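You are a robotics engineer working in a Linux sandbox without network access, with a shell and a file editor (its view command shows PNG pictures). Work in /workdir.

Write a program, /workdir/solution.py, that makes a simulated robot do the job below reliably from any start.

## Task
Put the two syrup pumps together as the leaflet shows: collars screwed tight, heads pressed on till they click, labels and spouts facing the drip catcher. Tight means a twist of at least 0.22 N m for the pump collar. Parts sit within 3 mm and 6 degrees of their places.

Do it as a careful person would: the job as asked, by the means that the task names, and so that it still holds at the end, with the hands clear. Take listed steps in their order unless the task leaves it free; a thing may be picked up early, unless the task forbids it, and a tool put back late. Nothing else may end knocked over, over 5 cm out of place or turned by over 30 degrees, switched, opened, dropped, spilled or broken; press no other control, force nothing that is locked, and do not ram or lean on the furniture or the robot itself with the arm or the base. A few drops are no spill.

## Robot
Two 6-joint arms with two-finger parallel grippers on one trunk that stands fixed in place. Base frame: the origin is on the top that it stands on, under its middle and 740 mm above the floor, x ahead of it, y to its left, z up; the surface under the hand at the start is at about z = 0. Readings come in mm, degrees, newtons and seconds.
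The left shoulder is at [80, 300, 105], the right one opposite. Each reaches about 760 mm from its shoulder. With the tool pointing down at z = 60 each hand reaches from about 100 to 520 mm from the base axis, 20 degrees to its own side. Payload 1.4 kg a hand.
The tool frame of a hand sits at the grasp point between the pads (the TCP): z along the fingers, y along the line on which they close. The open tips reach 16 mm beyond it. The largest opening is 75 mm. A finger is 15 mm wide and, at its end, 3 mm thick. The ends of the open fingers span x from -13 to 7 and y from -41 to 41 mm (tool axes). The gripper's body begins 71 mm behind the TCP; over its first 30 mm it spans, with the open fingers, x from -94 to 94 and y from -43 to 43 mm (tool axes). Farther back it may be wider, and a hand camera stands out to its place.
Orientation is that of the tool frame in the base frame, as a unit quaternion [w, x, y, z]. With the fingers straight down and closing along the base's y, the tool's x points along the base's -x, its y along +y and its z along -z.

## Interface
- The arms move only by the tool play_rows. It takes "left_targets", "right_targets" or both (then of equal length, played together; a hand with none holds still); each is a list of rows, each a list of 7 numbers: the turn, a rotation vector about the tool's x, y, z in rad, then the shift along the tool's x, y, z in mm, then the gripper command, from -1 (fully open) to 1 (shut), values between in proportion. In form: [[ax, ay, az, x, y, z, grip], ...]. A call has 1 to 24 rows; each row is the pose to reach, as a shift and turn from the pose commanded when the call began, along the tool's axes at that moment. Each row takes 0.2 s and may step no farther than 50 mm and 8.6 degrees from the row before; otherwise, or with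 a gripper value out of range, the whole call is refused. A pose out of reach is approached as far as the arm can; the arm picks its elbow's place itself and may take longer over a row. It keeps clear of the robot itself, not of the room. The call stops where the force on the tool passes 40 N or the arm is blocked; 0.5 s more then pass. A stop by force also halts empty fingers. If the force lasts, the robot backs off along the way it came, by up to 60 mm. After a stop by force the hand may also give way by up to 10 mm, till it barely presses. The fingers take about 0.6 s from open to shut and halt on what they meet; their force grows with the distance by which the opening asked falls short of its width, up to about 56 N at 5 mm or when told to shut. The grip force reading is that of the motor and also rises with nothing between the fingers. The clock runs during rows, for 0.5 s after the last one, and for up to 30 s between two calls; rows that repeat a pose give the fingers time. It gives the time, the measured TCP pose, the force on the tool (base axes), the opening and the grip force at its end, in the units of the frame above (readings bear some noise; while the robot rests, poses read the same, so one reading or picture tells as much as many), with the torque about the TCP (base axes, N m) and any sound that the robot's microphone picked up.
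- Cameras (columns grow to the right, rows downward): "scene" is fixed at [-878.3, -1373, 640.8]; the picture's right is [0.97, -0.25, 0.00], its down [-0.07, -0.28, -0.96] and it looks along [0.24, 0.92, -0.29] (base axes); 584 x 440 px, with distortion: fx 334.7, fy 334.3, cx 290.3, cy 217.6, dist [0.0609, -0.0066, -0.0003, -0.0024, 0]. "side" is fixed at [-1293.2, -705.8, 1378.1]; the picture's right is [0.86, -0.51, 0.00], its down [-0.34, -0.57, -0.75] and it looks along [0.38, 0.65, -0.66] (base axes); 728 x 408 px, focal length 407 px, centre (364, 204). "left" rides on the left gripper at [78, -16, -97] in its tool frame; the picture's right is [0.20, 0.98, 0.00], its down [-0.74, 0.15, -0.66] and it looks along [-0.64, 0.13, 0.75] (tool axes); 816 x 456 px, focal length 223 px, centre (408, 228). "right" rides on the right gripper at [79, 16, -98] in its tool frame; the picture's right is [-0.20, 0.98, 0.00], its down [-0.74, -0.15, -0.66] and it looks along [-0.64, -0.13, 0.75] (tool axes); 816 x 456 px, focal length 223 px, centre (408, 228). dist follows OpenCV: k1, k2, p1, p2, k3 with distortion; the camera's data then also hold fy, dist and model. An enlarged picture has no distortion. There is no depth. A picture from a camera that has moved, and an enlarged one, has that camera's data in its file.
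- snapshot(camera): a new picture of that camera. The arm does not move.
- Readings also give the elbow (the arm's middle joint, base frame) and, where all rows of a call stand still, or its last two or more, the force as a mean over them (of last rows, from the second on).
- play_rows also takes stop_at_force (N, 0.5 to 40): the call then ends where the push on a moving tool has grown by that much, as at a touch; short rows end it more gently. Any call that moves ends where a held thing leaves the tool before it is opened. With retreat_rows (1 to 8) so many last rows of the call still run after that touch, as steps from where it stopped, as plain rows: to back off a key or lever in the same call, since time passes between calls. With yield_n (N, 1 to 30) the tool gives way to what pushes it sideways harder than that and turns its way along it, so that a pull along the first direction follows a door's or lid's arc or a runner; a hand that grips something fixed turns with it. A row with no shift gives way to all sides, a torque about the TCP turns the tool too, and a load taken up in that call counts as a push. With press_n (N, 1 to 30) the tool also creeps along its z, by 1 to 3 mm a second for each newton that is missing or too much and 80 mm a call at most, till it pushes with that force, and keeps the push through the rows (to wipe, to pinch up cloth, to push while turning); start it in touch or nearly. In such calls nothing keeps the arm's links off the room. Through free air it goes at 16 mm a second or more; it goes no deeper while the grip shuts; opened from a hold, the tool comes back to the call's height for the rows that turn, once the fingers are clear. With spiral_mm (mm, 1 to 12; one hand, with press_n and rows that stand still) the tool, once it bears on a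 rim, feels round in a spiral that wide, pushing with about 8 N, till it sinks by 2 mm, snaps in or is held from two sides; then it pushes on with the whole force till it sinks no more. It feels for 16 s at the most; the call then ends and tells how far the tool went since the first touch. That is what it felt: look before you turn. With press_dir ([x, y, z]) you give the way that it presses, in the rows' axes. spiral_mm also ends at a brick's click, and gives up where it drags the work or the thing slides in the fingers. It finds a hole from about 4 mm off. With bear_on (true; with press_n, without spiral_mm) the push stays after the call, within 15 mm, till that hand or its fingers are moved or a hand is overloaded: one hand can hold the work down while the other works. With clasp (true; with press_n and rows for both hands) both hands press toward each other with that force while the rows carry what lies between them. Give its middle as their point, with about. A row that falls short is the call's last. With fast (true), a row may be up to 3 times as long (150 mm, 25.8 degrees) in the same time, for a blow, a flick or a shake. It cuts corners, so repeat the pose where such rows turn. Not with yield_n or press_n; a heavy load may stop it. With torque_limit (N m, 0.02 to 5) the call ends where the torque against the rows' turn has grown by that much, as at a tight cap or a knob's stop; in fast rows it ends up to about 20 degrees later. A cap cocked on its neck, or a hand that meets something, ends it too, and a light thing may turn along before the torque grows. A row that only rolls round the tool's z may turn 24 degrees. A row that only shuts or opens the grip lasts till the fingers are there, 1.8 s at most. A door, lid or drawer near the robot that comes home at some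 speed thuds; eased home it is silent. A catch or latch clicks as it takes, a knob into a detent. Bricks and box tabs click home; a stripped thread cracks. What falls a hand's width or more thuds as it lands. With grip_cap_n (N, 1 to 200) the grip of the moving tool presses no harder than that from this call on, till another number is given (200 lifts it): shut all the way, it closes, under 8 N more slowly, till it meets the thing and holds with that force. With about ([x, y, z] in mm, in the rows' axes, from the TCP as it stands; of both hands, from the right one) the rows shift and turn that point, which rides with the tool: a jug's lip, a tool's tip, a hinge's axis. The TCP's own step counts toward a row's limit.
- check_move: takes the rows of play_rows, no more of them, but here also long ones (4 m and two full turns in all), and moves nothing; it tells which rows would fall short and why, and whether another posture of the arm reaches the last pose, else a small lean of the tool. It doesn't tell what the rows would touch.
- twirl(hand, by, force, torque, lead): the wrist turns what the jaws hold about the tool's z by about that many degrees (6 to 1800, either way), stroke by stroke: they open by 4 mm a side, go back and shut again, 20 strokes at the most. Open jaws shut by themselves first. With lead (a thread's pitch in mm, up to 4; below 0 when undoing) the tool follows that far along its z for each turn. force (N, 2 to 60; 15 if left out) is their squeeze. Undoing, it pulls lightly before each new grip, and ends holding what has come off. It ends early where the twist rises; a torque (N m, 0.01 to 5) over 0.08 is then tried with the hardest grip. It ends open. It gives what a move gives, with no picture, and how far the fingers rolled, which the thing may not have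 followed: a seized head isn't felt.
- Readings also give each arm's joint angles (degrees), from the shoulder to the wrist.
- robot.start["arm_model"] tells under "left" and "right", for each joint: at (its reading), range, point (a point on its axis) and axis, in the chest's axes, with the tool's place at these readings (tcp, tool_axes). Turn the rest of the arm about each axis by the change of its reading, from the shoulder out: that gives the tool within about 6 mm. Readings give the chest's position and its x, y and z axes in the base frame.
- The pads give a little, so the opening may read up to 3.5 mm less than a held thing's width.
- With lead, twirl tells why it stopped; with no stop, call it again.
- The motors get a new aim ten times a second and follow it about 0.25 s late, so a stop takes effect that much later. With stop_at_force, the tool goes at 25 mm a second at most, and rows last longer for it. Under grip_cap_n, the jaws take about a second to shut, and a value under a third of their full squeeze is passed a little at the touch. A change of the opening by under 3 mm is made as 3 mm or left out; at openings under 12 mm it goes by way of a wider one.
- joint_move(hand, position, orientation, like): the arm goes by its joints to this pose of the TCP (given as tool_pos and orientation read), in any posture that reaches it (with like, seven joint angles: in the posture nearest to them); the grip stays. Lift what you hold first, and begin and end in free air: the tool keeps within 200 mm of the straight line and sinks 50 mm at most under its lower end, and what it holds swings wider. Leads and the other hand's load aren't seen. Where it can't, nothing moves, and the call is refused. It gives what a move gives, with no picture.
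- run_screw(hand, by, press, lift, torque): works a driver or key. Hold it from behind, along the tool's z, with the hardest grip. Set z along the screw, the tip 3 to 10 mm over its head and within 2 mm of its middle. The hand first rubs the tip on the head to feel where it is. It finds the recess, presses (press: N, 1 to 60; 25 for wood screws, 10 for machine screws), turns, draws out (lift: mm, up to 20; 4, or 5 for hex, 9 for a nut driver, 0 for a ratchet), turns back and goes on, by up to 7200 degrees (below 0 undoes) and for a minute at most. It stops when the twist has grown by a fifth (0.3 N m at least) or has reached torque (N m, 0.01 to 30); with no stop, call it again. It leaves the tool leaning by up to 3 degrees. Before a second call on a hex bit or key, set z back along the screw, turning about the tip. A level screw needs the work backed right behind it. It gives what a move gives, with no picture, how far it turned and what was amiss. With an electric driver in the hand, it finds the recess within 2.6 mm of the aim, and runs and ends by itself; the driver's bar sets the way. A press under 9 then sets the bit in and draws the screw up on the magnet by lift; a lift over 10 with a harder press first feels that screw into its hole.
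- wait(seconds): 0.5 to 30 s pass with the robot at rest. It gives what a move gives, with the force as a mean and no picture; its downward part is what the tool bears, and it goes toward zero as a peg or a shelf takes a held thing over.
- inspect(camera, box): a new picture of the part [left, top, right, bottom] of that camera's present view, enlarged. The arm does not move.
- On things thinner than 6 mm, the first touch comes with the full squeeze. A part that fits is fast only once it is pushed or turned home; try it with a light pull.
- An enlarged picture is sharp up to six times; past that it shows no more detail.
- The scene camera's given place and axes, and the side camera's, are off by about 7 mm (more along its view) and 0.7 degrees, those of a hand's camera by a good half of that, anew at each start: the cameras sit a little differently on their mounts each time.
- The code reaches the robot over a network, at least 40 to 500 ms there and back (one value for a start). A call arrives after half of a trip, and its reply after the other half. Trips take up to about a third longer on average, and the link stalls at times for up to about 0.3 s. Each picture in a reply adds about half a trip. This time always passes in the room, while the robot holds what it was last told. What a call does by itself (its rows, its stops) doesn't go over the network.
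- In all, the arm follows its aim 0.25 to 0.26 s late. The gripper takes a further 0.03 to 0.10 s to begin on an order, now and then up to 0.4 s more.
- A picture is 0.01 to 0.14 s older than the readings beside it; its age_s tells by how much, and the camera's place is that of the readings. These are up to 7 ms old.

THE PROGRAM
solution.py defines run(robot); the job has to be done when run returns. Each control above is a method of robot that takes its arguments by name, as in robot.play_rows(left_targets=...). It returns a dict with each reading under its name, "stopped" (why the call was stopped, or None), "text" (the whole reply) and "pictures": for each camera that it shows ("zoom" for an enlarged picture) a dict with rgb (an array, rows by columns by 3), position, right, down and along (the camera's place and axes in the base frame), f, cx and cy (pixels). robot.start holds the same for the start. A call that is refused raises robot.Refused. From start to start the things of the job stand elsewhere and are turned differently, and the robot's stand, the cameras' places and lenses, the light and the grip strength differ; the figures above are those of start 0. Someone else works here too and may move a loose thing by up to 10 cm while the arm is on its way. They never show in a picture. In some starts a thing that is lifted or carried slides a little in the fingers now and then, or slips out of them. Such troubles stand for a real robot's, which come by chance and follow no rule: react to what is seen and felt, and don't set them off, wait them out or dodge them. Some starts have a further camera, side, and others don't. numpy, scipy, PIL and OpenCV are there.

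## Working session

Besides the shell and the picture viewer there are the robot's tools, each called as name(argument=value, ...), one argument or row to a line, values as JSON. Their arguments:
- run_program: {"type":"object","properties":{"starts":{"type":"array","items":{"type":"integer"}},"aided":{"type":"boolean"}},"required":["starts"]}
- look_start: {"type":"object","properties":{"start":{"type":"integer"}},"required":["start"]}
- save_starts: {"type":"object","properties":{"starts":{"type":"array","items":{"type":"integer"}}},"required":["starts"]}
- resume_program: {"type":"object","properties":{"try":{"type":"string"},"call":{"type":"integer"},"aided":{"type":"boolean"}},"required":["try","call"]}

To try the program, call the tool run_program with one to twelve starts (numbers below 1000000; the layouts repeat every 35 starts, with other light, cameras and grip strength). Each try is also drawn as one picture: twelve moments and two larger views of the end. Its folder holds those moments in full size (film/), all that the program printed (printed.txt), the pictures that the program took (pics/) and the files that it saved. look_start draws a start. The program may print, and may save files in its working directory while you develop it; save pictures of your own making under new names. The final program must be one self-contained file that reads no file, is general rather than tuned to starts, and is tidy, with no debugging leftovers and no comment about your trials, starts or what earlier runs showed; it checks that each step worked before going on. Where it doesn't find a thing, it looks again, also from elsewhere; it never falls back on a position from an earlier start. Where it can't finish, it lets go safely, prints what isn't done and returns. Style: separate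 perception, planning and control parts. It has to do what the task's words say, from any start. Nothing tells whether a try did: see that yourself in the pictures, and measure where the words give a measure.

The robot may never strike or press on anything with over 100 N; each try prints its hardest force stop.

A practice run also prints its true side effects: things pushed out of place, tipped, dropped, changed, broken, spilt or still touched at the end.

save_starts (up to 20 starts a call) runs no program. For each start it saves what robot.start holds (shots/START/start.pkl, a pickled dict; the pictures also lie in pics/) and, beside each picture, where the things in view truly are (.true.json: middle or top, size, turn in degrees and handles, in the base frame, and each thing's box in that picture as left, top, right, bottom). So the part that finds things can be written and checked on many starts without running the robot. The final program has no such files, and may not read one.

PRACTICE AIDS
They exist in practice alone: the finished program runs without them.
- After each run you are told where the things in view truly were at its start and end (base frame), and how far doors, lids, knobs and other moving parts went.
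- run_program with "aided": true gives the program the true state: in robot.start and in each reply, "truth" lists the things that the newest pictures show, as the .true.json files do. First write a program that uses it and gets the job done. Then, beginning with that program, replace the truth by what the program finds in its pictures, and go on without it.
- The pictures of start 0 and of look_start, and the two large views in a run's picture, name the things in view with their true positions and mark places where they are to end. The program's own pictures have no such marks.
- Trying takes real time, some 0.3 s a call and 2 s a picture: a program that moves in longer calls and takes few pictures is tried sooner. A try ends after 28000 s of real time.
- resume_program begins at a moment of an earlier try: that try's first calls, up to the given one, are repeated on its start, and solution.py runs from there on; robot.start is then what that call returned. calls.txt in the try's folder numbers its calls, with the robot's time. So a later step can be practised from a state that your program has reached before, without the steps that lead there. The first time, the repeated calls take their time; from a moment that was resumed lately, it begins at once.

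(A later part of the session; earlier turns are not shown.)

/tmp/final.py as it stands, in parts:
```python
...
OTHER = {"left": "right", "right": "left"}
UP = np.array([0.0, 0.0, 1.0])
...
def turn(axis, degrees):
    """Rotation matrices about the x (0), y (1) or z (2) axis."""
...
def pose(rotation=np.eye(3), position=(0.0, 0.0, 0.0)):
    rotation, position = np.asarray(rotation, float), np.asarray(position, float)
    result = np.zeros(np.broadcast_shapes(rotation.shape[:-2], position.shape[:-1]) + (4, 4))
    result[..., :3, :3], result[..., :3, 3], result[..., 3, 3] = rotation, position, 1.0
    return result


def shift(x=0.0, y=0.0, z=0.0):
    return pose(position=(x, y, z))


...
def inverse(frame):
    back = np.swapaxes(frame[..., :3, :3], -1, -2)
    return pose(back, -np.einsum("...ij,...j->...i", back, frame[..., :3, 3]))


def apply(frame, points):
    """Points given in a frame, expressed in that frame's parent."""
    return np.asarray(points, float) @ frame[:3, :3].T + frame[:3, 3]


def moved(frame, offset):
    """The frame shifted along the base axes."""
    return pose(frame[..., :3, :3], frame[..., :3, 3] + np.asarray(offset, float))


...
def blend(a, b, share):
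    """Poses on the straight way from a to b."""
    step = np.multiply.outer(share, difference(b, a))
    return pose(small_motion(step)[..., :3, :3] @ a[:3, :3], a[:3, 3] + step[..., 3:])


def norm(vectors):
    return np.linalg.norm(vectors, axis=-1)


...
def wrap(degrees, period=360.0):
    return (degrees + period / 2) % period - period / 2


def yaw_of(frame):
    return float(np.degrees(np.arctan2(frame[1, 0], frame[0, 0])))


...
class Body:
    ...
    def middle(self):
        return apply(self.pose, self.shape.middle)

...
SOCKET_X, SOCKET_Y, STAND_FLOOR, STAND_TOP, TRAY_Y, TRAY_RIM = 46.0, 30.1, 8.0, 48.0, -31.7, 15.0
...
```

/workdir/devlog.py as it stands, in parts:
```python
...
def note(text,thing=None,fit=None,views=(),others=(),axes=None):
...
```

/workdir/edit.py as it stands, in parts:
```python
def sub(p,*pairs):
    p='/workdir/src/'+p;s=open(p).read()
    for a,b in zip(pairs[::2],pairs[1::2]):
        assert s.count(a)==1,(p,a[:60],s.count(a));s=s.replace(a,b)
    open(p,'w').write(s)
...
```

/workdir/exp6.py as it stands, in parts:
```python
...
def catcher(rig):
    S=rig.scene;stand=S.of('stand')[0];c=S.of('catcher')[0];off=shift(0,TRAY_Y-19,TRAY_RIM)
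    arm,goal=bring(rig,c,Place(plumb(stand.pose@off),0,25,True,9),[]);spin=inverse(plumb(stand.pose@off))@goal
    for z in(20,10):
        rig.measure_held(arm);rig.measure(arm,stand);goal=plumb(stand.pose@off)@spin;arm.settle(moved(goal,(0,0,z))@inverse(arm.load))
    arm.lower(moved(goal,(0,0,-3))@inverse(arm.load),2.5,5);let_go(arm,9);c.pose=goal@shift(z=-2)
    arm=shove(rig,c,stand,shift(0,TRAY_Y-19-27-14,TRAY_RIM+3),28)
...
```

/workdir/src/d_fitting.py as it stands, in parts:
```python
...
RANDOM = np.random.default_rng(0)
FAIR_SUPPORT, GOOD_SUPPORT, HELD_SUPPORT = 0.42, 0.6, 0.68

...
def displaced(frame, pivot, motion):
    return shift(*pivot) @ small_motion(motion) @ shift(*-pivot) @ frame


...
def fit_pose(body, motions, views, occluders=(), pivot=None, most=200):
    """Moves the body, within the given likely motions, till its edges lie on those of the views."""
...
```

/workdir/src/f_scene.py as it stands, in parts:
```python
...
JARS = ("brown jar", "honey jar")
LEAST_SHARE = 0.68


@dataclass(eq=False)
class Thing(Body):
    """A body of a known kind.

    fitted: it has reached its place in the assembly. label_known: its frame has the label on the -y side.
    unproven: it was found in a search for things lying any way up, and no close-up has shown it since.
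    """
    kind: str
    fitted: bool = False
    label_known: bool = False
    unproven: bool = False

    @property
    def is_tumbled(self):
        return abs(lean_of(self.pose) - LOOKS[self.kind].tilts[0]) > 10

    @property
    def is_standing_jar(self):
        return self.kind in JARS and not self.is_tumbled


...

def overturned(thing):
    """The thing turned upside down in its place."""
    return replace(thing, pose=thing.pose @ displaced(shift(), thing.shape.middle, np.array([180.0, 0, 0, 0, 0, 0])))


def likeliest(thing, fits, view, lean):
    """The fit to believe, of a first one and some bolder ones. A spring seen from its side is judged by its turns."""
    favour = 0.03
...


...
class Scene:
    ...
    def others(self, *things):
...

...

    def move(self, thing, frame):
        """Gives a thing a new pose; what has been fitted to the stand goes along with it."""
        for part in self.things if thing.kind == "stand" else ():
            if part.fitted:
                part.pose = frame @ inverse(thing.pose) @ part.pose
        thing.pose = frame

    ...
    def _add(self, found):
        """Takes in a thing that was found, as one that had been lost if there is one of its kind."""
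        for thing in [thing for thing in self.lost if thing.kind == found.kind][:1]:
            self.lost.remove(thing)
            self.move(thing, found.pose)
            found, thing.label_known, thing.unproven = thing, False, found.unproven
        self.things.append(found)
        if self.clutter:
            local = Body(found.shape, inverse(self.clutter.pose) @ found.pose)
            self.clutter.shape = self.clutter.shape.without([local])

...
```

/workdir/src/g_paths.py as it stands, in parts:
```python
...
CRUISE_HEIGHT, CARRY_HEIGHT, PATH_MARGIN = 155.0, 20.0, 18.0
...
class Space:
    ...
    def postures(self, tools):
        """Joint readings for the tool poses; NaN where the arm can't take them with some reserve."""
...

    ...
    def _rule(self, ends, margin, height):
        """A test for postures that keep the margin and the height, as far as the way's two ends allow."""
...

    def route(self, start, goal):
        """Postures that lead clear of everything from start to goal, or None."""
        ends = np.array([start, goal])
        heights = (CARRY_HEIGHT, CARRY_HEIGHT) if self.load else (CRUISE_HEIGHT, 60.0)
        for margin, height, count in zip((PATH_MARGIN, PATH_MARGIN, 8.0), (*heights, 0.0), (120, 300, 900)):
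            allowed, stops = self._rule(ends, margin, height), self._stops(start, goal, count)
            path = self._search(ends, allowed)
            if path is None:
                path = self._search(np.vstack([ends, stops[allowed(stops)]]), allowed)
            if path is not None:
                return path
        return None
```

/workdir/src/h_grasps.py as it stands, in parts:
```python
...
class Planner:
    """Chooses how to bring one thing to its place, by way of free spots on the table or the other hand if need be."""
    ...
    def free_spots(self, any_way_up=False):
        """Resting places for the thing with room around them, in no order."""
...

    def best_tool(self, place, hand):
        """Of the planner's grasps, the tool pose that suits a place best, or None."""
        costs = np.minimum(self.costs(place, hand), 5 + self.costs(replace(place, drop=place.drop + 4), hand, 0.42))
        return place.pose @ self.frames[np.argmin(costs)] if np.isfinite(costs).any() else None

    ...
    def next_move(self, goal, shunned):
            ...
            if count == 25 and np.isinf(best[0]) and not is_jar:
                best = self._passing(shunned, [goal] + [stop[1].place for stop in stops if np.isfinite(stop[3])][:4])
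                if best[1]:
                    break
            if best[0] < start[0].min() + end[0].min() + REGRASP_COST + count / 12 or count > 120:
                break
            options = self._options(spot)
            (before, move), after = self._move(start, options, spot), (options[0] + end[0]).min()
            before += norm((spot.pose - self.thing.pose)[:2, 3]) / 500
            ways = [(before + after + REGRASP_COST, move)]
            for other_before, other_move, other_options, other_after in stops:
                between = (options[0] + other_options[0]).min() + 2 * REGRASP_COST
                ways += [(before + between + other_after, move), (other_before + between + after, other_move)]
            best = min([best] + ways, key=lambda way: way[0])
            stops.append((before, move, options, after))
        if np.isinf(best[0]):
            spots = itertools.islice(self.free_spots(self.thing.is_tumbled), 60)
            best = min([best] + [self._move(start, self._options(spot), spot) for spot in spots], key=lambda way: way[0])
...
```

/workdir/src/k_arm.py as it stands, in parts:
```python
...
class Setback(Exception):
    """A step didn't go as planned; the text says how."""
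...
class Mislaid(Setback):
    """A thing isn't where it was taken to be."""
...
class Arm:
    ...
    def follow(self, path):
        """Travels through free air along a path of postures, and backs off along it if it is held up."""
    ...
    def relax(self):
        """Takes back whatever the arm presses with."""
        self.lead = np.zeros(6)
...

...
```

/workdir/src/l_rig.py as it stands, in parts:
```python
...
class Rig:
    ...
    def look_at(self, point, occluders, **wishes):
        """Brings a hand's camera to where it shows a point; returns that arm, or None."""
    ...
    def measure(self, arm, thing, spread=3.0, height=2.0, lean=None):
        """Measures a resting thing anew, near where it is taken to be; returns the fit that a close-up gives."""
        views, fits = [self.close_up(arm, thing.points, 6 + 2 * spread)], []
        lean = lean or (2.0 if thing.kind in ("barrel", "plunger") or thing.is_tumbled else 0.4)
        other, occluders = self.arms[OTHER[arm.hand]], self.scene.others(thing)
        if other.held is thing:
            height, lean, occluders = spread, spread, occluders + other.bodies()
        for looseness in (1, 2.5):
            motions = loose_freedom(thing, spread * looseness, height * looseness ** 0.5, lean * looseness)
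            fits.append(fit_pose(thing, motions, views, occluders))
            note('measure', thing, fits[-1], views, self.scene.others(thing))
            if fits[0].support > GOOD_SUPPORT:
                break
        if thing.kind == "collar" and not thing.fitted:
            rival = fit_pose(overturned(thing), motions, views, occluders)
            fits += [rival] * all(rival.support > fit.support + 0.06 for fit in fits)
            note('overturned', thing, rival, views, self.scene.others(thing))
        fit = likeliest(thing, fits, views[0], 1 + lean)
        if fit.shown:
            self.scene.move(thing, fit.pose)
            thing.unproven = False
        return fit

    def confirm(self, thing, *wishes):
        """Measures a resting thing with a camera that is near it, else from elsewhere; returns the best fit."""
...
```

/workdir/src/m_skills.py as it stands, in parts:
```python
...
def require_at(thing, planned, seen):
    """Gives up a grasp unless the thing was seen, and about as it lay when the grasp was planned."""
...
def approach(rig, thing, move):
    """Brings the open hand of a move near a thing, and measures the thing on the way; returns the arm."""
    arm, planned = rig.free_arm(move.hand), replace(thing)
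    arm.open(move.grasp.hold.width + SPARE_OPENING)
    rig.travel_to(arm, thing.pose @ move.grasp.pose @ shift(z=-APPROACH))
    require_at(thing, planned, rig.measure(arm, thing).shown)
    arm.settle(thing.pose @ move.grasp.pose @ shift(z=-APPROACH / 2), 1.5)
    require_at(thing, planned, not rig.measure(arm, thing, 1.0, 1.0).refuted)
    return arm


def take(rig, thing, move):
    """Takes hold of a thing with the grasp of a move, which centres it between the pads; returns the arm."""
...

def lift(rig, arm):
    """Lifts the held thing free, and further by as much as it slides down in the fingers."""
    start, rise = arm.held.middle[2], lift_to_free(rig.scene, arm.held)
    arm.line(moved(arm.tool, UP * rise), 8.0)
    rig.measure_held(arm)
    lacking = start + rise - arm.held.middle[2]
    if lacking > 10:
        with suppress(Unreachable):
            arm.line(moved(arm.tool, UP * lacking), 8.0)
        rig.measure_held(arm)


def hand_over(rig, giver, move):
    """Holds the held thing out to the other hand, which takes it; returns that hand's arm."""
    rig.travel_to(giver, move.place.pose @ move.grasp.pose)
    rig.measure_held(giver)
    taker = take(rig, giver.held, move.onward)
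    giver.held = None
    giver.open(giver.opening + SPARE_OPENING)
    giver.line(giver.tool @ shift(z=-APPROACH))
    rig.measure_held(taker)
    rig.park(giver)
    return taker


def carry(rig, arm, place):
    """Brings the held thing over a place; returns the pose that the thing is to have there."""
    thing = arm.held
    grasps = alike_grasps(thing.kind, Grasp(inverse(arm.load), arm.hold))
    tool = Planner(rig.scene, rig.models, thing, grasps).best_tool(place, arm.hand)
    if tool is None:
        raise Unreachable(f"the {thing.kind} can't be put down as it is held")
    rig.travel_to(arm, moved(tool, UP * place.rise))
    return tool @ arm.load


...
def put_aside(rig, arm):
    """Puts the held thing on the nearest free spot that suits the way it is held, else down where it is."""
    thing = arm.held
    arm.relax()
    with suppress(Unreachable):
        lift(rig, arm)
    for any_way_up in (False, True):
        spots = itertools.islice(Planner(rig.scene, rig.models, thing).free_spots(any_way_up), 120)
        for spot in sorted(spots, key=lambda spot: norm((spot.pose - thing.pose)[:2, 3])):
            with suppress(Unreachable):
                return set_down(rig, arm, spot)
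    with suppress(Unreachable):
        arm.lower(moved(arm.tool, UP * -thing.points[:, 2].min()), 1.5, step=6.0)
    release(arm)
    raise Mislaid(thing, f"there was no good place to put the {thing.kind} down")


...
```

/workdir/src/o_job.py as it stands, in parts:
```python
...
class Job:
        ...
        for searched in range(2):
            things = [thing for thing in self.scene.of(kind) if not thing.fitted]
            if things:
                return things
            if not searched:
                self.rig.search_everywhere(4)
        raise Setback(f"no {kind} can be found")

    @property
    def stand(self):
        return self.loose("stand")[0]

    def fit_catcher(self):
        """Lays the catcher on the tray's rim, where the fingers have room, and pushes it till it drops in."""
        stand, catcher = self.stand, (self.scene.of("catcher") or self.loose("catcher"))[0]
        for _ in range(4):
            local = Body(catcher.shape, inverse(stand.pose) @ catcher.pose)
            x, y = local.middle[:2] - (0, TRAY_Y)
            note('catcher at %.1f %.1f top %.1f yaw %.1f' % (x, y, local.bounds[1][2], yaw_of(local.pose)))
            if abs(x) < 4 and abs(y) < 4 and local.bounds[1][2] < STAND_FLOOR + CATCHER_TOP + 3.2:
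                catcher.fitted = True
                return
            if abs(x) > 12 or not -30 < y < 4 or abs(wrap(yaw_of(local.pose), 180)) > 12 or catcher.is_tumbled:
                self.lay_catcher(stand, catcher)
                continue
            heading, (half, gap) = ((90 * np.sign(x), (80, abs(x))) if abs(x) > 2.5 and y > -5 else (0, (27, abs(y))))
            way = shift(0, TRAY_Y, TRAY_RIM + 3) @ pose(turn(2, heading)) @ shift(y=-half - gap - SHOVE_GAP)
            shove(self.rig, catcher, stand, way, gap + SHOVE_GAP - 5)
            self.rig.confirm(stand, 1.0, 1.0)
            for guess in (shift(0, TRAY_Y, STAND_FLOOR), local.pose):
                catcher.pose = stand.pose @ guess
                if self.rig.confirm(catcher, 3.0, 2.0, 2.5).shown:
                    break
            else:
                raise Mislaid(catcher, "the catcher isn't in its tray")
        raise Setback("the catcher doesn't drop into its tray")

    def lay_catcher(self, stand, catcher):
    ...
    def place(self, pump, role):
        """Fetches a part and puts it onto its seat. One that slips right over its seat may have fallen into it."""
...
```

```bash
cd /workdir && cp -r src old/src_035 && python3 - <<'E'
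from edit import *
sub('d_fitting.py',
'FAIR_SUPPORT, GOOD_SUPPORT, HELD_SUPPORT = 0.42, 0.6, 0.68','FAIR_SUPPORT, CLEAR_SUPPORT, GOOD_SUPPORT, HELD_SUPPORT = 0.42, 0.56, 0.6, 0.68',
'''    @property
    def refuted(self):''','''    @property
    def clear(self):
        return self.shown and self.support > CLEAR_SUPPORT

    @property
    def refuted(self):''')
sub('f_scene.py',
'''    unproven: it was found in a search for things lying any way up, and no close-up has shown it since.
''','''    unproven: it was found in a search for things lying any way up, and no close-up has shown it since.
    refound: it was lost and has been found again since it was last held.
''',
'''    unproven: bool = False
''','''    unproven: bool = False
    refound: bool = False
''',
'''def overturned(thing):
    """The thing turned upside down in its place."""
    return replace(thing, pose=thing.pose @ displaced(shift(), thing.shape.middle, np.array([180.0, 0, 0, 0, 0, 0])))
''','''def lookalikes(thing):
    """The thing in other poses that give much the same outline: a collar upside down, the catcher slid lengthwise."""
    motions = {"collar": [(180, 0, 0, 0, 0, 0)], "catcher": [(0, 0, 0, x, 0, 0) for x in range(-96, 97, 12) if x]}
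    return [replace(thing, pose=thing.pose @ displaced(shift(), thing.shape.middle, np.array(motion, float)))
            for motion in motions.get(thing.kind, ()) if not thing.fitted]
''',
'''            found, thing.label_known, thing.unproven = thing, False, found.unproven
''','''            found, thing.label_known, thing.unproven, thing.refound = thing, False, found.unproven, True
''',
'''    def move(self, thing, frame):''','''    def way_in(self, frame):
        """The level way from a pose to the inner part of the region over which the parts are spread."""
        return np.append(np.clip(frame[:2, 3], *self.extent + BORDERS) - frame[:2, 3], 0.0)

    def move(self, thing, frame):''',
'LEAST_SHARE = 0.68\n','LEAST_SHARE = 0.68\nBORDERS = np.array([[80, 150], [80, -150]])\n')
sub('g_paths.py',
'''    def route(self, start, goal):''','''    def straight(self, start, way):
        """Postures that shift the tool along a way, if that leads clear of everything; else None."""
        tool = self.model.tool(start)
        path = self.postures(blend(tool, moved(tool, way), np.linspace(0, 1, 16)))
        smooth = np.abs(np.diff(path, axis=0)).max() < 12
        return path if smooth and self._rule(start[None], PATH_MARGIN, 0.0)(path).all() else None

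    def route(self, start, goal):''')
sub('h_grasps.py',
'''            before += norm((spot.pose - self.thing.pose)[:2, 3]) / 500
''','''            before += self.remoteness(spot) / 500
''',
'''    def best_tool(self, place, hand):''','''    def remoteness(self, spot):
        """How far a spot is from the thing; being near the table's border counts as being far."""
        return norm((spot.pose - self.thing.pose)[:2, 3]) + 5 * norm(self.scene.way_in(spot.pose))

    def best_tool(self, place, hand):''')
sub('l_rig.py',
'''        if thing.kind == "collar" and not thing.fitted:
            rival = fit_pose(overturned(thing), motions, views, occluders)
            fits += [rival] * all(rival.support > fit.support + 0.06 for fit in fits)
            note('overturned', thing, rival, views, self.scene.others(thing))
        fit = likeliest(thing, fits, views[0], 1 + lean)
''','''        rivals = [fit_pose(guess, motions, views, occluders) for guess in lookalikes(thing)]
        fits += [rival for rival in rivals if all(rival.support > fit.support + 0.06 for fit in fits)]
        fit = likeliest(thing, fits, views[0], 1 + lean)
        note('RIVAL', thing, fit, views, self.scene.others(thing)) if any(fit is rival for rival in rivals) else None
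''')
sub('m_skills.py',
'''    require_at(thing, planned, rig.measure(arm, thing).shown)
''','''    fit, vouched = rig.measure(arm, thing), thing.fitted or thing.refound or rig.arms[OTHER[arm.hand]].held is thing
    require_at(thing, planned, fit.shown if vouched else fit.clear)
''',
'''    return arm


def lift(rig, arm):''','''    thing.refound = False
    return arm


def lift(rig, arm):''',
'''def hand_over(rig, giver, move):''','''def draw_in(rig, arm):
    """Takes the held thing away from the table's border while it is still low, as far as there is room."""
    space, inward = rig.space(arm), rig.scene.way_in(shift(*arm.held.middle))
    for share, rise, veer in itertools.product((1.0, 0.6), (10, 35), (0, 35, -35)):
        way = share * turn(2, veer) @ inward
        path = space.straight(arm.joints, way + UP * rise) if norm(way) > 30 else None
        if path is not None:
            note('draw in %s of %s rise %d' % (way, inward, rise))
            return arm.follow(path)


def hand_over(rig, giver, move):''',
'''        lift(rig, arm)
        if move.onward:''','''        lift(rig, arm)
        draw_in(rig, arm)
        if move.onward:''',
'''    thing = arm.held
    arm.relax()
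''','''    thing = arm.held
    planner = Planner(rig.scene, rig.models, thing)
    arm.relax()
''',
'''        spots = itertools.islice(Planner(rig.scene, rig.models, thing).free_spots(any_way_up), 120)
        for spot in sorted(spots, key=lambda spot: norm((spot.pose - thing.pose)[:2, 3])):
''','''        for spot in sorted(itertools.islice(planner.free_spots(any_way_up), 120), key=planner.remoteness):
''')
sub('o_job.py',
'''            x, y = local.middle[:2] - (0, TRAY_Y)
''','''            (x, y), askew = local.middle[:2] - (0, TRAY_Y), abs(wrap(yaw_of(local.pose), 180))
''',
'''            if abs(x) < 4 and abs(y) < 4 and local.bounds''','''            if max(abs(x), abs(y)) < 4 and askew < 3 and local.bounds''',
'''or abs(wrap(yaw_of(local.pose), 180)) > 12 or''','''or askew > 12 or''',
'''            self.rig.confirm(stand, 1.0, 1.0)
            for guess in (shift(0, TRAY_Y, STAND_FLOOR), local.pose):
                catcher.pose = stand.pose @ guess
                if self.rig.confirm(catcher, 3.0, 2.0, 2.5).shown:
                    break
            else:
                raise Mislaid(catcher, "the catcher isn't in its tray")
        raise Setback("the catcher doesn't drop into its tray")
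''','''            self.find_catcher(stand, catcher)
        raise Setback("the catcher doesn't drop into its tray")

    def find_catcher(self, stand, catcher):
        """Measures the catcher after a push, in the tray or still on its rim; it takes more views till one is clear."""
        guesses, fits = (shift(0, TRAY_Y, STAND_FLOOR), inverse(stand.pose) @ catcher.pose), []
        for azimuth in (None, -90, -30, -150):
            if azimuth:
                self.rig.look_at(apply(stand.pose, (0, TRAY_Y, 40)), self.scene.others(stand, catcher), distance=160.0,
                                 facing=stand.pose[:3, :3] @ turn(2, azimuth)[:, 0], elevations=(50, 85))
            self.rig.confirm(stand, 1.0, 1.0)
            for guess in guesses:
                catcher.pose = stand.pose @ guess
                fits.append(self.rig.confirm(catcher, 3.0, 2.0, 2.5))
                if fits[-1].clear:
                    return
        best = max(fits, key=lambda fit: (fit.shown, fit.support))
        catcher.pose = best.pose
        if not best.shown:
            raise Mislaid(catcher, "the catcher isn't in its tray")
''')
E
cat src/n_fitting.py; ./build.sh devlog.py && OMP_NUM_THREADS=1 timeout 550 python3 mock.py 008_start0 2>&1 | tail -12
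```

```text
# ======================================================================================
# Control: fitting, screwing and pressing
# ======================================================================================

THREAD_PITCH, COLLAR_TIGHT, HEAD_HOME = 4.0, 123.8, 176.5
TIGHT_TWIST, TWIST_DOUBT = 0.22, 0.1


@dataclass(frozen=True)
class Fitting:
    """How a part goes down onto its seat; heights are those of the part's foot in the seat's frame.

    It first meets the seat at entry, is let go at release and comes to rest at rest. It counts as in
    when it has come within slack of release. Its point at the height guide has to be steered best,
    toward the top of the last of the parts in over.
    """
    entry: float
    release: float
    rest: float
    slack: float
    over: tuple = ()
    guide: float = 0.0
    spare: float = SPARE_OPENING
    clicks: bool = False

    def place(self, seat):
        return Place(seat @ shift(z=self.rest), self.release - self.rest, self.entry + 14 - self.rest, True, self.spare)


def trial_offsets(toward):
    """Sideways offsets to try in turn, first along the camera's line of sight, where pictures tell least."""
    ahead = unit(toward * (1, 1, 0))
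    steps = [(0, 0), (0, 0), (2.2, 0), (-2.2, 0), (4.4, 0), (-4.4, 0), (0, 1.8), (0, -1.8)]
    return [along * ahead + across * np.cross(UP, ahead) for along, across in steps]


def find_stand(rig, arm, stand):
    """Measures the stand below the held part; where that hides it, the hand steps aside for the picture."""
    fits = [rig.measure(arm, stand, 2.0)]
    start, aside = arm.tool, unit(np.cross(UP, stand.middle - arm.eye))
    for offset in (aside * side * way + UP * rise for way, rise in ((65, 10), (90, 40)) for side in (1, -1)):
        space, way = rig.space(arm), blend(start, moved(start, offset), np.linspace(0.2, 1, 5))
        room = min(space.clearance(arm.joints[None])[0] - 1, 6)
        if not fits[-1].shown and space.clearance(space.postures(way)).min() > room:
            arm.line(way[-1])
            fits.append(rig.measure(arm, stand, 2.0))
            arm.line(start)
    if not fits[-1].shown and any(fit.refuted for fit in fits):
        raise Mislaid(stand, "the stand isn't where it was")


def press_home(arm, seat):
    """Presses the held head straight down, harder and harder; tells whether it clicked."""
    tool, point = seat @ inverse(arm.load), apply(arm.load, (0, 0, 10))
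    for force in range(4, 37, 2):
        if arm.clicked:
            arm.line(seat @ shift(z=HEAD_HOME) @ inverse(arm.load), 6.0)
            break
        arm.through(arm.level_with(tool)[None], 6.0, (0, 0, -force), point)
        note('  press %.0f at %s strain %s' % (force, difference(arm.held.pose, seat), arm.force()))
    return arm.clicked


def sink(arm, seat, fitting):
    """Lowers the held part from above its seat, wiggling it where it sticks; tells whether it went in."""
    thing, guide = arm.held, apply(arm.load, (0, 0, fitting.guide))
    foot = fitting.release - 3 * (fitting.release == fitting.rest)
    tool = seat @ shift(z=foot) @ inverse(arm.load)
    left, before = arm.lower(tool, steered=fitting.entry + 1 - foot, point=guide), np.inf
    while thing.pose[2, 3] - seat[2, 3] > fitting.release + fitting.slack:
        if before - left < 2.5:
            return False
        arm.wiggle()
        left, before = arm.lower(tool, 4.5, point=guide), left
    return True


def insert(rig, arm, goal, locate_seat, fitting):
    """Brings the held part onto the seat that locate_seat measures; returns the seat, turned as the goal is."""
    thing = arm.held
    for offset in trial_offsets(thing.middle - arm.eye):
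        for gap in (12.0, 7.0):
            rig.measure_held(arm)
            seat = moved(upright(*locate_seat(arm)[:3, 3], yaw_of(goal)), offset)
            arm.settle(seat @ shift(z=fitting.entry + gap) @ inverse(arm.load), 0.8, apply(arm.load, (0, 0, fitting.guide)))
        note('over %s %s' % (thing.kind, difference(thing.pose, seat)))
        arm.clicked = False
        if sink(arm, seat, fitting) and (not fitting.clicks or press_home(arm, seat)):
            note('in %s %s' % (thing.kind, difference(thing.pose, seat)))
            return seat
        note('blocked %s %s' % (thing.kind, difference(thing.pose, seat)))
        arm.relax()
        arm.line(seat @ shift(z=fitting.entry + 13 + 12 * fitting.clicks) @ inverse(arm.load), 6.0)
    raise Setback(f"the {thing.kind} doesn't go in")


def is_tight(rises):
    """Whether the torque has risen well beyond the twist asked for, or stays beyond it because something slips."""
    return np.mean(rises[-2:]) > TIGHT_TWIST + 2 * TWIST_DOUBT or min(rises[-6:]) > TIGHT_TWIST + TWIST_DOUBT / 2


def turn_collar(arm, first, axis, angle, free_angle, twists):
    """One clockwise stroke from a tool pose; returns the angle turned and whether the collar has got tight.

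    Beyond free_angle it goes in small steps and presses harder, which keeps the stand from turning along.
    twists gathers the torques, whose median is the running friction.
    """
    turned, rises = 0.0, [0.0]
    while turned < angle and not is_tight(rises):
        step, push = (9, 3) if turned < free_angle and rises[-1] < 0.1 else (3 if rises[-1] < 0.2 else 1.5, 8)
        turned = min(turned + step, angle)
        arm.through(spun(first, axis, -turned)[None], force=(0, 0, -push))
        rises.append(arm.twist - min(np.median(twists[-40:]), 0.2))
        twists.append(arm.twist)
        note('  turn %.1f got %.1f strain %s T %.2f rise %.2f' % (turned, -difference(arm.tool, first)[2], arm.force(), arm.twist, rises[-1]))
    return turned, is_tight(rises)


def screw(rig, collar, jar, shunned):
    """Turns a collar clockwise, stroke by stroke, till the torque rises as at the end of its thread."""
    plan = best_stroke(rig.models, rig.scene.obstacles(collar), collar, shunned)
    if plan is None:
        raise Setback("there is no room to turn the collar")
    (move, angle), twists = plan, [0.08] * 3
    shunned.append(move)
    note('stroke %s tilt %.0f angle %.0f' % (move.hand, lean_of(move.grasp.pose @ pose(TOOL_DOWN)), angle))
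    arm = approach(rig, collar, move)
    rig.measure(arm, jar, 1.5)
    for _ in range(int(1100 / angle) + 1):
        first, axis = plumb(collar.pose) @ move.grasp.pose, collar.pose[:3, 3]
        grip(arm, collar, first, move.grasp.hold)
        free_angle = (axis[2] - jar.pose[2, 3] - COLLAR_TIGHT - 1.5) / THREAD_PITCH * 360
        turned, tight = turn_collar(arm, first, axis, angle, free_angle, twists)
        release(arm)
        if tight:
            return rig.withdraw(arm)
        arm.through(np.array([spun(first, axis, -back) for back in np.linspace(turned, 0, 12)]), 16.0)
        rig.measure(arm, collar, 1.5, 2.0, 1.0)
    raise Setback("the collar doesn't get tight")
Both pumps are assembled.
008_start0 sim 1429 s, 572 calls, cpu 53 s
```

run_program(
  starts=[117,124,88,89,141,142,143,144,145,146],
)

```text
start 117: the program ran to its end; ended at 1896 s after 1185 calls; force stops 0; side effects: none; picture: runs/036_start117/film.png
truly, at the start (base frame, mm): syrup stand middle [370.0, 101.0, 24.0], turned -91.0 degrees; drip catcher middle [182.0, 93.0, 9.0], turned -17.0 degrees; brown sugar jar middle [322.0, 333.0, 67.0], turned -141.0 degrees; pump barrel middle [368.0, 484.0, 11.0], turned 75.0 degrees; honey jar middle [113.0, -51.0, 67.0], turned -162.0 degrees; pump barrel middle [439.0, -143.0, 11.0], turned 5.0 degrees; pump plunger middle [242.0, -60.0, 46.0], turned -91.0 degrees; pump collar middle [364.0, 407.0, 16.0], turned -94.0 degrees; pump head middle [378.0, 230.0, 14.0], turned 81.0 degrees; pump collar middle [550.0, -269.0, 16.0], turned 48.0 degrees; pump head middle [117.0, -163.0, 14.0], turned 117.0 degrees; leaflet middle [551.0, 237.0, 133.0], turned -90.0 degrees; rice box cover middle [363.0, -450.0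, 18.0], turned -90.0 degrees; parts drainer middle [213.0, 299.0, 24.0], turned -92.0 degrees; long divider middle [231.0, -450.0, 24.0], turned -90.0 degrees; short divider middle [195.0, -450.0, 24.0], turned -90.0 degrees
truly, at the end (base frame, mm): syrup stand middle [370.0, 101.0, 24.0], turned -91.0 degrees; drip catcher middle [340.0, 102.0, 17.0], turned -91.0 degrees; brown sugar jar middle [401.0, 146.0, 75.0], turned -92.0 degrees; pump barrel middle [399.0, 55.0, 90.0], turned 63.0 degrees; honey jar middle [399.0, 54.0, 75.0], turned -93.0 degrees; pump barrel middle [401.0, 146.0, 90.0], turned 137.0 degrees; pump plunger middle [399.0, 54.0, 159.0], turned -25.0 degrees; pump collar middle [401.0, 146.0, 146.0], turned 90.0 degrees; pump head middle [378.0, 147.0, 198.0], turned -91.0 degrees; pump collar middle [399.0, 54.0, 146.0], turned -144.0 degrees; pump head middle [377.0, 55.0, 198.0], turned -91.0 degrees; long divider middle [231.0, -450.0, 24.0], turned -90.0 degrees; short divider middle [195.0, -450.0, 24.0], turned -90.0 degrees; short divider middle [159.0, -450.0, 24.0], turned -90.0 degrees
Both pumps are assembled.

start 124: the program ran to its end; ended at 2082 s after 1276 calls; force stops 0; side effects: none; picture: runs/036_start124/film.png
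truly, at the start (base frame, mm): syrup stand middle [405.0, 106.0, 24.0], turned -94.0 degrees; drip catcher middle [107.0, 68.0, 9.0], turned 102.0 degrees; brown sugar jar middle [205.0, 378.0, 67.0], turned -157.0 degrees; pump barrel middle [286.0, 498.0, 11.0], turned 142.0 degrees; pump spring middle [404.0, 280.0, 15.0], turned -121.0 degrees; pump plunger middle [295.0, 302.0, 46.0], turned -90.0 degrees; honey jar middle [377.0, -77.0, 67.0], turned 2.0 degrees; pump barrel middle [590.0, -56.0, 11.0], turned 179.0 degrees; pump spring middle [357.0, -221.0, 15.0], turned 111.0 degrees; pump collar middle [448.0, 423.0, 16.0], turned -47.0 degrees; pump head middle [192.0, 187.0, 14.0], turned 25.0 degrees; pump collar middle [275.0, 59.0, 16.0], turned 48.0 degrees; pump head middle [288.0, 147.0, 14.0], turned 171.0 degrees; parts drainer middle [295.0, 330.0, 24.0], turned -90.0 degrees; rice box cover middle [413.0, -450.0, 18.0], turned -90.0 degrees; leaflet middle [604.0, 280.0, 133.0], turned -90.0 degrees
truly, at the end (base frame, mm): syrup stand middle [407.0, 104.0, 24.0], turned -93.0 degrees; drip catcher middle [377.0, 106.0, 17.0], turned 87.0 degrees; brown sugar jar middle [439.0, 148.0, 75.0], turned -95.0 degrees; pump barrel middle [435.0, 56.0, 90.0], turned 54.0 degrees; pump spring middle [438.0, 148.0, 107.0], turned -127.0 degrees; pump plunger middle [439.0, 148.0, 159.0], turned -140.0 degrees; honey jar middle [435.0, 56.0, 75.0], turned -95.0 degrees; pump barrel middle [439.0, 148.0, 90.0], turned 133.0 degrees; pump plunger middle [435.0, 56.0, 159.0], turned 11.0 degrees; pump collar middle [435.0, 56.0, 146.0], turned 123.0 degrees; pump head middle [413.0, 57.0, 199.0], turned -92.0 degrees; pump collar middle [439.0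, 148.0, 146.0], turned 154.0 degrees; pump head middle [417.0, 150.0, 198.0], turned -93.0 degrees; short divider middle [209.0, -450.0, 24.0], turned -90.0 degrees; short divider middle [245.0, -450.0, 24.0], turned -90.0 degrees; long divider middle [281.0, -450.0, 24.0], turned -90.0 degrees
Setback: there is no way to bring the catcher to its place.
Both pumps are assembled.

start 88: the program ran to its end; ended at 1691 s after 1130 calls; force stops 0; side effects: none; picture: runs/036_start88/film.png
truly, at the start (base frame, mm): syrup stand middle [391.0, 107.0, 24.0], turned -97.0 degrees; drip catcher middle [218.0, 70.0, 9.0], turned 40.0 degrees; brown sugar jar middle [576.0, -17.0, 67.0], turned -158.0 degrees; pump barrel middle [418.0, 402.0, 11.0], turned 36.0 degrees; pump spring middle [281.0, 500.0, 15.0], turned -117.0 degrees; pump plunger middle [295.0, 302.0, 46.0], turned -90.0 degrees; honey jar middle [402.0, -63.0, 67.0], turned -69.0 degrees; pump barrel middle [175.0, -369.0, 19.0], turned -175.0 degrees; pump spring middle [557.0, -80.0, 15.0], turned 121.0 degrees; pump plunger middle [197.0, -122.0, 46.0], turned -91.0 degrees; pump collar middle [190.0, 243.0, 16.0], turned -62.0 degrees; pump head middle [167.0, 350.0, 14.0], turned 4.0 degrees; pump collar middle [316.0, -148.0, 16.0], turned -140.0 degrees; pump head middle [292.0, -237.0, 14.0], turned 43.0 degrees; parts drainer middle [295.0, 330.0, 24.0], turned -90.0 degrees; rice box cover middle [413.0, -450.0, 18.0], turned -90.0 degrees
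truly, at the end (base frame, mm): syrup stand middle [391.0, 107.0, 24.0], turned -97.0 degrees; drip catcher middle [361.0, 111.0, 17.0], turned -97.0 degrees; brown sugar jar middle [427.0, 149.0, 75.0], turned -99.0 degrees; pump barrel middle [427.0, 149.0, 90.0], turned 80.0 degrees; pump spring middle [415.0, 57.0, 107.0], turned -114.0 degrees; pump plunger middle [427.0, 149.0, 159.0], turned -70.0 degrees; honey jar middle [415.0, 57.0, 75.0], turned -99.0 degrees; pump barrel middle [415.0, 57.0, 90.0], turned 92.0 degrees; pump spring middle [426.0, 149.0, 107.0], turned 85.0 degrees; pump plunger middle [415.0, 58.0, 159.0], turned 47.0 degrees; pump collar middle [427.0, 149.0, 146.0], turned 38.0 degrees; pump head middle [405.0, 151.0, 198.0], turned -97.0 degrees; pump collar middle [415.0, 57.0, 146.0], turned 30.0 degrees; pump head middle [393.0, 61.0, 198.0], turned -97.0 degrees; long divider middle [237.0, -475.0, 24.0], turned -81.0 degrees; short divider middle [202.0, -481.0, 24.0], turned -81.0 degrees
Both pumps are assembled.

start 89: the program ran to its end; ended at 1750 s after 1206 calls; force stops 0; side effects: none; picture: runs/036_start89/film.png
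truly, at the start (base frame, mm): syrup stand middle [405.0, 106.0, 24.0], turned -94.0 degrees; drip catcher middle [107.0, 68.0, 9.0], turned 102.0 degrees; brown sugar jar middle [205.0, 378.0, 67.0], turned -157.0 degrees; pump barrel middle [286.0, 498.0, 11.0], turned 142.0 degrees; pump spring middle [404.0, 280.0, 15.0], turned -121.0 degrees; honey jar middle [377.0, -77.0, 67.0], turned 2.0 degrees; pump barrel middle [590.0, -56.0, 11.0], turned 179.0 degrees; pump spring middle [357.0, -221.0, 15.0], turned 111.0 degrees; pump plunger middle [248.0, -70.0, 46.0], turned -89.0 degrees; pump collar middle [448.0, 423.0, 16.0], turned -47.0 degrees; pump head middle [192.0, 187.0, 14.0], turned 25.0 degrees; pump collar middle [275.0, 59.0, 16.0], turned 48.0 degrees; pump head middle [288.0, 147.0, 14.0], turned 171.0 degrees; parts drainer middle [295.0, 330.0, 24.0], turned -90.0 degrees; rice box cover middle [413.0, -450.0, 18.0], turned -90.0 degrees; leaflet middle [604.0, 280.0, 133.0], turned -90.0 degrees
truly, at the end (base frame, mm): syrup stand middle [405.0, 106.0, 24.0], turned -94.0 degrees; drip catcher middle [376.0, 108.0, 17.0], turned 86.0 degrees; brown sugar jar middle [438.0, 150.0, 75.0], turned -95.0 degrees; pump barrel middle [432.0, 58.0, 90.0], turned 46.0 degrees; pump spring middle [437.0, 149.0, 107.0], turned -131.0 degrees; honey jar middle [432.0, 58.0, 75.0], turned -95.0 degrees; pump barrel middle [438.0, 150.0, 90.0], turned 138.0 degrees; pump spring middle [431.0, 58.0, 107.0], turned 170.0 degrees; pump plunger middle [431.0, 58.0, 159.0], turned -105.0 degrees; pump collar middle [432.0, 58.0, 146.0], turned 45.0 degrees; pump head middle [409.0, 59.0, 198.0], turned -93.0 degrees; pump collar middle [438.0, 150.0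, 146.0], turned 161.0 degrees; pump head middle [415.0, 151.0, 198.0], turned -94.0 degrees; short divider middle [209.0, -450.0, 24.0], turned -90.0 degrees; short divider middle [245.0, -450.0, 24.0], turned -90.0 degrees; long divider middle [281.0, -450.0, 24.0], turned -90.0 degrees
Both pumps are assembled.

start 141: the program ran to its end; ended at 1919 s after 1373 calls; force stops 0; side effects: none; picture: runs/036_start141/film.png
truly, at the start (base frame, mm): syrup stand middle [500.0, -159.0, 24.0], turned 9.0 degrees; drip catcher middle [287.0, -76.0, 9.0], turned 170.0 degrees; brown sugar jar middle [173.0, 96.0, 67.0], turned -126.0 degrees; pump barrel middle [347.0, 237.0, 14.0], turned 91.0 degrees; pump spring middle [364.0, 24.0, 15.0], turned 170.0 degrees; pump plunger middle [307.0, 218.0, 46.0], turned -85.0 degrees; honey jar middle [483.0, -324.0, 67.0], turned 110.0 degrees; pump spring middle [370.0, -222.0, 15.0], turned -3.0 degrees; pump plunger middle [295.0, -242.0, 46.0], turned -90.0 degrees; pump collar middle [402.0, 312.0, 16.0], turned 72.0 degrees; pump head middle [205.0, 360.0, 14.0], turned 173.0 degrees; pump collar middle [366.0, -309.0, 16.0], turned -176.0 degrees; pump head middle [399.0, 115.0, 14.0], turned 40.0 degrees; parts drainer middle [295.0, -270.0, 24.0], turned -90.0 degrees; parts drainer middle [305.0, 246.0, 24.0], turned -85.0 degrees; leaflet middle [561.0, 181.0, 133.0], turned -86.0 degrees
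truly, at the end (base frame, mm): syrup stand middle [500.0, -159.0, 24.0], turned 9.0 degrees; drip catcher middle [506.0, -190.0, 17.0], turned -171.0 degrees; brown sugar jar middle [450.0, -136.0, 75.0], turned 7.0 degrees; pump barrel middle [541.0, -123.0, 90.0], turned 39.0 degrees; pump spring middle [541.0, -123.0, 107.0], turned -147.0 degrees; pump plunger middle [540.0, -123.0, 159.0], turned -172.0 degrees; honey jar middle [541.0, -122.0, 75.0], turned 7.0 degrees; pump plunger middle [450.0, -136.0, 159.0], turned -47.0 degrees; pump collar middle [541.0, -122.0, 146.0], turned 166.0 degrees; pump head middle [544.0, -145.0, 198.0], turned 9.0 degrees; pump collar middle [450.0, -136.0, 146.0], turned -4.0 degrees; pump head middle [453.0, -158.0, 198.0], turned 9.0 degrees; short divider middle [209.0, -550.0, 24.0], turned -90.0 degrees; short divider middle [245.0, -550.0, 24.0], turned -90.0 degrees; long divider middle [281.0, -550.0, 24.0], turned -90.0 degrees
Setback: the catcher isn't where it was.
Setback: the barrel slipped out of the fingers.
Both pumps are assembled.

start 142: the program ran to its end; ended at 1950 s after 1239 calls; force stops 0; side effects: none; picture: runs/036_start142/film.png
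truly, at the start (base frame, mm): syrup stand middle [380.0, -29.0, 24.0], turned -87.0 degrees; drip catcher middle [112.0, -49.0, 9.0], turned -87.0 degrees; brown sugar jar middle [407.0, 130.0, 67.0], turned 164.0 degrees; pump barrel middle [278.0, 212.0, 14.0], turned -61.0 degrees; pump spring middle [216.0, 98.0, 15.0], turned -7.0 degrees; pump plunger middle [320.0, 198.0, 46.0], turned -92.0 degrees; honey jar middle [503.0, -178.0, 67.0], turned -176.0 degrees; pump barrel middle [208.0, -223.0, 14.0], turned -95.0 degrees; pump spring middle [339.0, -199.0, 15.0], turned 175.0 degrees; pump plunger middle [262.0, -271.0, 46.0], turned -84.0 degrees; pump collar middle [434.0, 325.0, 16.0], turned -74.0 degrees; pump head middle [271.0, 31.0, 14.0], turned 167.0 degrees; pump collar middle [626.0, -171.0, 16.0], turned 7.0 degrees; pump head middle [423.0, -320.0, 14.0], turned 70.0 degrees; parts drainer middle [321.0, 226.0, 24.0], turned -92.0 degrees; parts drainer middle [264.0, -299.0, 24.0], turned -84.0 degrees
truly, at the end (base frame, mm): syrup stand middle [380.0, -29.0, 24.0], turned -87.0 degrees; drip catcher middle [349.0, -31.0, 17.0], turned -87.0 degrees; brown sugar jar middle [408.0, 18.0, 75.0], turned -89.0 degrees; pump barrel middle [408.0, 18.0, 90.0], turned 23.0 degrees; pump plunger middle [408.0, 18.0, 159.0], turned -119.0 degrees; honey jar middle [412.0, -74.0, 75.0], turned -89.0 degrees; pump barrel middle [411.0, -73.0, 90.0], turned 115.0 degrees; pump spring middle [411.0, -73.0, 107.0], turned -88.0 degrees; pump plunger middle [411.0, -73.0, 159.0], turned -142.0 degrees; pump collar middle [412.0, -74.0, 146.0], turned 61.0 degrees; pump head middle [386.0, 17.0, 198.0], turned -87.0 degrees; pump collar middle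 [408.0, 18.0, 146.0], turned 139.0 degrees; pump head middle [389.0, -74.0, 198.0], turned -87.0 degrees; short divider middle [245.0, -550.0, 24.0], turned -90.0 degrees; short divider middle [209.0, -550.0, 24.0], turned -90.0 degrees; long divider middle [281.0, -550.0, 24.0], turned -90.0 degrees
Setback: the barrel slipped out of the fingers.
Both pumps are assembled.

start 143: the program ran to its end; ended at 1731 s after 1242 calls; force stops 0; side effects: none; picture: runs/036_start143/film.png
truly, at the start (base frame, mm): syrup stand middle [376.0, -27.0, 24.0], turned -92.0 degrees; drip catcher middle [177.0, 72.0, 9.0], turned 178.0 degrees; brown sugar jar middle [164.0, 210.0, 67.0], turned -69.0 degrees; pump barrel middle [376.0, 260.0, 11.0], turned -21.0 degrees; honey jar middle [543.0, -102.0, 67.0], turned -50.0 degrees; pump barrel middle [125.0, -129.0, 11.0], turned 166.0 degrees; pump plunger middle [307.0, -231.0, 46.0], turned -85.0 degrees; pump collar middle [424.0, 123.0, 16.0], turned -90.0 degrees; pump head middle [182.0, 334.0, 14.0], turned 121.0 degrees; pump collar middle [453.0, -173.0, 16.0], turned 172.0 degrees; pump head middle [183.0, -246.0, 14.0], turned -93.0 degrees; parts drainer middle [310.0, -259.0, 24.0], turned -85.0 degrees; parts drainer middle [295.0, 230.0, 24.0], turned -90.0 degrees; leaflet middle [604.0, 180.0, 133.0], turned -90.0 degrees; rice box cover middle [413.0, -550.0, 18.0], turned -90.0 degrees; long divider middle [281.0, -550.0, 24.0], turned -90.0 degrees
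truly, at the end (base frame, mm): syrup stand middle [376.0, -27.0, 24.0], turned -92.0 degrees; drip catcher middle [346.0, -26.0, 17.0], turned -92.0 degrees; brown sugar jar middle [408.0, 18.0, 75.0], turned -93.0 degrees; pump barrel middle [408.0, 19.0, 90.0], turned 23.0 degrees; pump plunger middle [407.0, 18.0, 159.0], turned -114.0 degrees; honey jar middle [405.0, -74.0, 75.0], turned -93.0 degrees; pump barrel middle [405.0, -74.0, 90.0], turned 111.0 degrees; pump plunger middle [405.0, -74.0, 159.0], turned -11.0 degrees; pump collar middle [408.0, 18.0, 146.0], turned 101.0 degrees; pump head middle [382.0, -73.0, 198.0], turned -92.0 degrees; pump collar middle [405.0, -74.0, 146.0], turned -56.0 degrees; pump head middle [385.0, 19.0, 198.0], turned -91.0 degrees; short divider middle [209.0, -550.0, 24.0], turned -90.0 degrees; short divider middle [245.0, -550.0, 24.0], turned -90.0 degrees
Setback: the head isn't where it was.
Both pumps are assembled.

start 144: the program ran to its end; ended at 1655 s after 1253 calls; force stops 0; side effects: none; picture: runs/036_start144/film.png
truly, at the start (base frame, mm): syrup stand middle [395.0, 391.0, 24.0], turned -102.0 degrees; drip catcher middle [262.0, 420.0, 9.0], turned -88.0 degrees; brown sugar jar middle [448.0, 537.0, 67.0], turned 93.0 degrees; pump barrel middle [144.0, 504.0, 11.0], turned 30.0 degrees; pump spring middle [437.0, 649.0, 15.0], turned -42.0 degrees; pump plunger middle [363.0, 590.0, 46.0], turned -90.0 degrees; honey jar middle [570.0, 303.0, 67.0], turned 114.0 degrees; pump barrel middle [113.0, 2.0, 11.0], turned -38.0 degrees; pump collar middle [225.0, 691.0, 16.0], turned -104.0 degrees; pump head middle [292.0, 733.0, 14.0], turned -12.0 degrees;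 pump collar middle [485.0, 69.0, 16.0], turned 72.0 degrees; pump head middle [181.0, 207.0, 14.0], turned -9.0 degrees; lacquer rice box middle [375.0, -435.0, 25.0], turned -90.0 degrees; rice box cover middle [413.0, -150.0, 18.0], turned -90.0 degrees; long divider middle [281.0, -150.0, 24.0], turned -90.0 degrees; parts drainer middle [363.0, 618.0, 24.0], turned -90.0 degrees
truly, at the end (base frame, mm): syrup stand middle [395.0, 391.0, 24.0], turned -102.0 degrees; drip catcher middle [365.0, 397.0, 17.0], turned -102.0 degrees; brown sugar jar middle [434.0, 430.0, 75.0], turned -104.0 degrees; pump barrel middle [434.0, 430.0, 90.0], turned 81.0 degrees; pump spring middle [433.0, 431.0, 107.0], turned -104.0 degrees; pump plunger middle [434.0, 431.0, 159.0], turned -126.0 degrees; honey jar middle [415.0, 340.0, 75.0], turned -104.0 degrees; pump barrel middle [415.0, 340.0, 90.0], turned 101.0 degrees; pump plunger middle [415.0, 339.0, 159.0], turned -30.0 degrees; pump collar middle [434.0, 430.0, 146.0], turned -6.0 degrees; pump head middle [413.0, 435.0, 198.0], turned -102.0 degrees; pump collar middle [415.0, 340.0, 146.0], turned -60.0 degrees; pump head middle [393.0, 344.0, 198.0], turned -102.0 degrees
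Both pumps are assembled.

start 145: the program ran to its end; ended at 1902 s after 1368 calls; force stops 0; side effects: none; picture: runs/036_start145/film.png
truly, at the start (base frame, mm): syrup stand middle [371.0, 226.0, 24.0], turned 3.0 degrees; drip catcher middle [140.0, 137.0, 9.0], turned -159.0 degrees; brown sugar jar middle [152.0, 406.0, 67.0], turned -76.0 degrees; pump barrel middle [233.0, 306.0, 11.0], turned -7.0 degrees; pump plunger middle [295.0, 402.0, 46.0], turned -90.0 degrees; honey jar middle [431.0, -92.0, 67.0], turned -11.0 degrees; pump barrel middle [514.0, 30.0, 11.0], turned 88.0 degrees; pump spring middle [355.0, -31.0, 15.0], turned -150.0 degrees; pump plunger middle [295.0, -42.0, 46.0], turned -90.0 degrees; pump collar middle [452.0, 468.0, 16.0], turned 87.0 degrees; pump head middle [162.0, 256.0, 14.0], turned -1.0 degrees; pump collar middle [638.0, 10.0, 16.0], turned 83.0 degrees; pump head middle [144.0, -72.0, 14.0], turned 41.0 degrees; rice box cover middle [413.0, -350.0, 18.0], turned -90.0 degrees; long divider middle [281.0, -350.0, 24.0], turned -90.0 degrees; short divider middle [245.0, -350.0, 24.0], turned -90.0 degrees
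truly, at the end (base frame, mm): syrup stand middle [371.0, 226.0, 24.0], turned 3.0 degrees; drip catcher middle [373.0, 195.0, 17.0], turned 3.0 degrees; brown sugar jar middle [323.0, 254.0, 75.0], turned 1.0 degrees; pump barrel middle [323.0, 254.0, 90.0], turned 52.0 degrees; honey jar middle [415.0, 258.0, 75.0], turned 1.0 degrees; pump barrel middle [415.0, 257.0, 90.0], turned 34.0 degrees; pump plunger middle [415.0, 257.0, 159.0], turned 9.0 degrees; pump collar middle [323.0, 254.0, 146.0], turned 176.0 degrees; pump head middle [324.0, 231.0, 198.0], turned 2.0 degrees; pump collar middle [415.0, 258.0, 146.0], turned -120.0 degrees; pump head middle [416.0, 235.0, 198.0], turned 2.0 degrees; short divider middle [245.0, -350.0, 24.0], turned -90.0 degrees; short divider middle [209.0, -350.0, 24.0], turned -90.0 degrees; long divider middle [281.0, -350.0, 24.0], turned -90.0 degrees; parts drainer middle [295.0, 430.0, 24.0], turned -90.0 degrees
Setback: the barrel slipped out of the fingers.
Both pumps are assembled.

start 146: the program ran to its end; ended at 1827 s after 1268 calls; force stops 0; side effects: none; picture: runs/036_start146/film.png
truly, at the start (base frame, mm): syrup stand middle [370.0, -20.0, 24.0], turned -88.0 degrees; drip catcher middle [178.0, 14.0, 9.0], turned -173.0 degrees; brown sugar jar middle [383.0, 164.0, 67.0], turned -115.0 degrees; pump barrel middle [150.0, 139.0, 11.0], turned 27.0 degrees; pump spring middle [364.0, 313.0, 15.0], turned -163.0 degrees; pump plunger middle [295.0, 202.0, 46.0], turned -90.0 degrees; honey jar middle [415.0, -239.0, 67.0], turned 6.0 degrees; pump barrel middle [174.0, -273.0, 11.0], turned 174.0 degrees; pump spring middle [429.0, -141.0, 15.0], turned 38.0 degrees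; pump plunger middle [299.0, -221.0, 46.0], turned -92.0 degrees; pump collar middle [415.0, 307.0, 16.0], turned -85.0 degrees; pump head middle [183.0, 258.0, 14.0], turned -91.0 degrees; pump collar middle [406.0, -328.0, 16.0], turned 56.0 degrees; pump head middle [136.0, -133.0, 14.0], turned -135.0 degrees; parts drainer middle [299.0, -248.0, 24.0], turned -92.0 degrees; parts drainer middle [295.0, 230.0, 24.0], turned -90.0 degrees
truly, at the end (base frame, mm): syrup stand middle [371.0, -20.0, 24.0], turned -88.0 degrees; drip catcher middle [339.0, -21.0, 17.0], turned -88.0 degrees; brown sugar jar middle [399.0, 27.0, 75.0], turned -89.0 degrees; pump barrel middle [399.0, 27.0, 90.0], turned 61.0 degrees; pump spring middle [401.0, -64.0, 107.0], turned 75.0 degrees; pump plunger middle [398.0, 27.0, 160.0], turned -133.0 degrees; honey jar middle [402.0, -64.0, 75.0], turned -88.0 degrees; pump barrel middle [402.0, -65.0, 90.0], turned 81.0 degrees; pump spring middle [398.0, 26.0, 107.0], turned 31.0 degrees; pump plunger middle [402.0, -65.0, 159.0], turned -136.0 degrees; pump collar middle [399.0, 27.0, 146.0], turned -18.0 degrees; pump head middle [380.0, -65.0, 198.0], turned -89.0 degrees; pump collar middle [402.0, -64.0, 146.0], turned -18.0 degrees; pump head middle [376.0, 25.0, 198.0], turned -88.0 degrees; short divider middle [245.0, -550.0, 24.0], turned -90.0 degrees; short divider middle [209.0, -550.0, 24.0], turned -90.0 degrees
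Both pumps are assembled.
```

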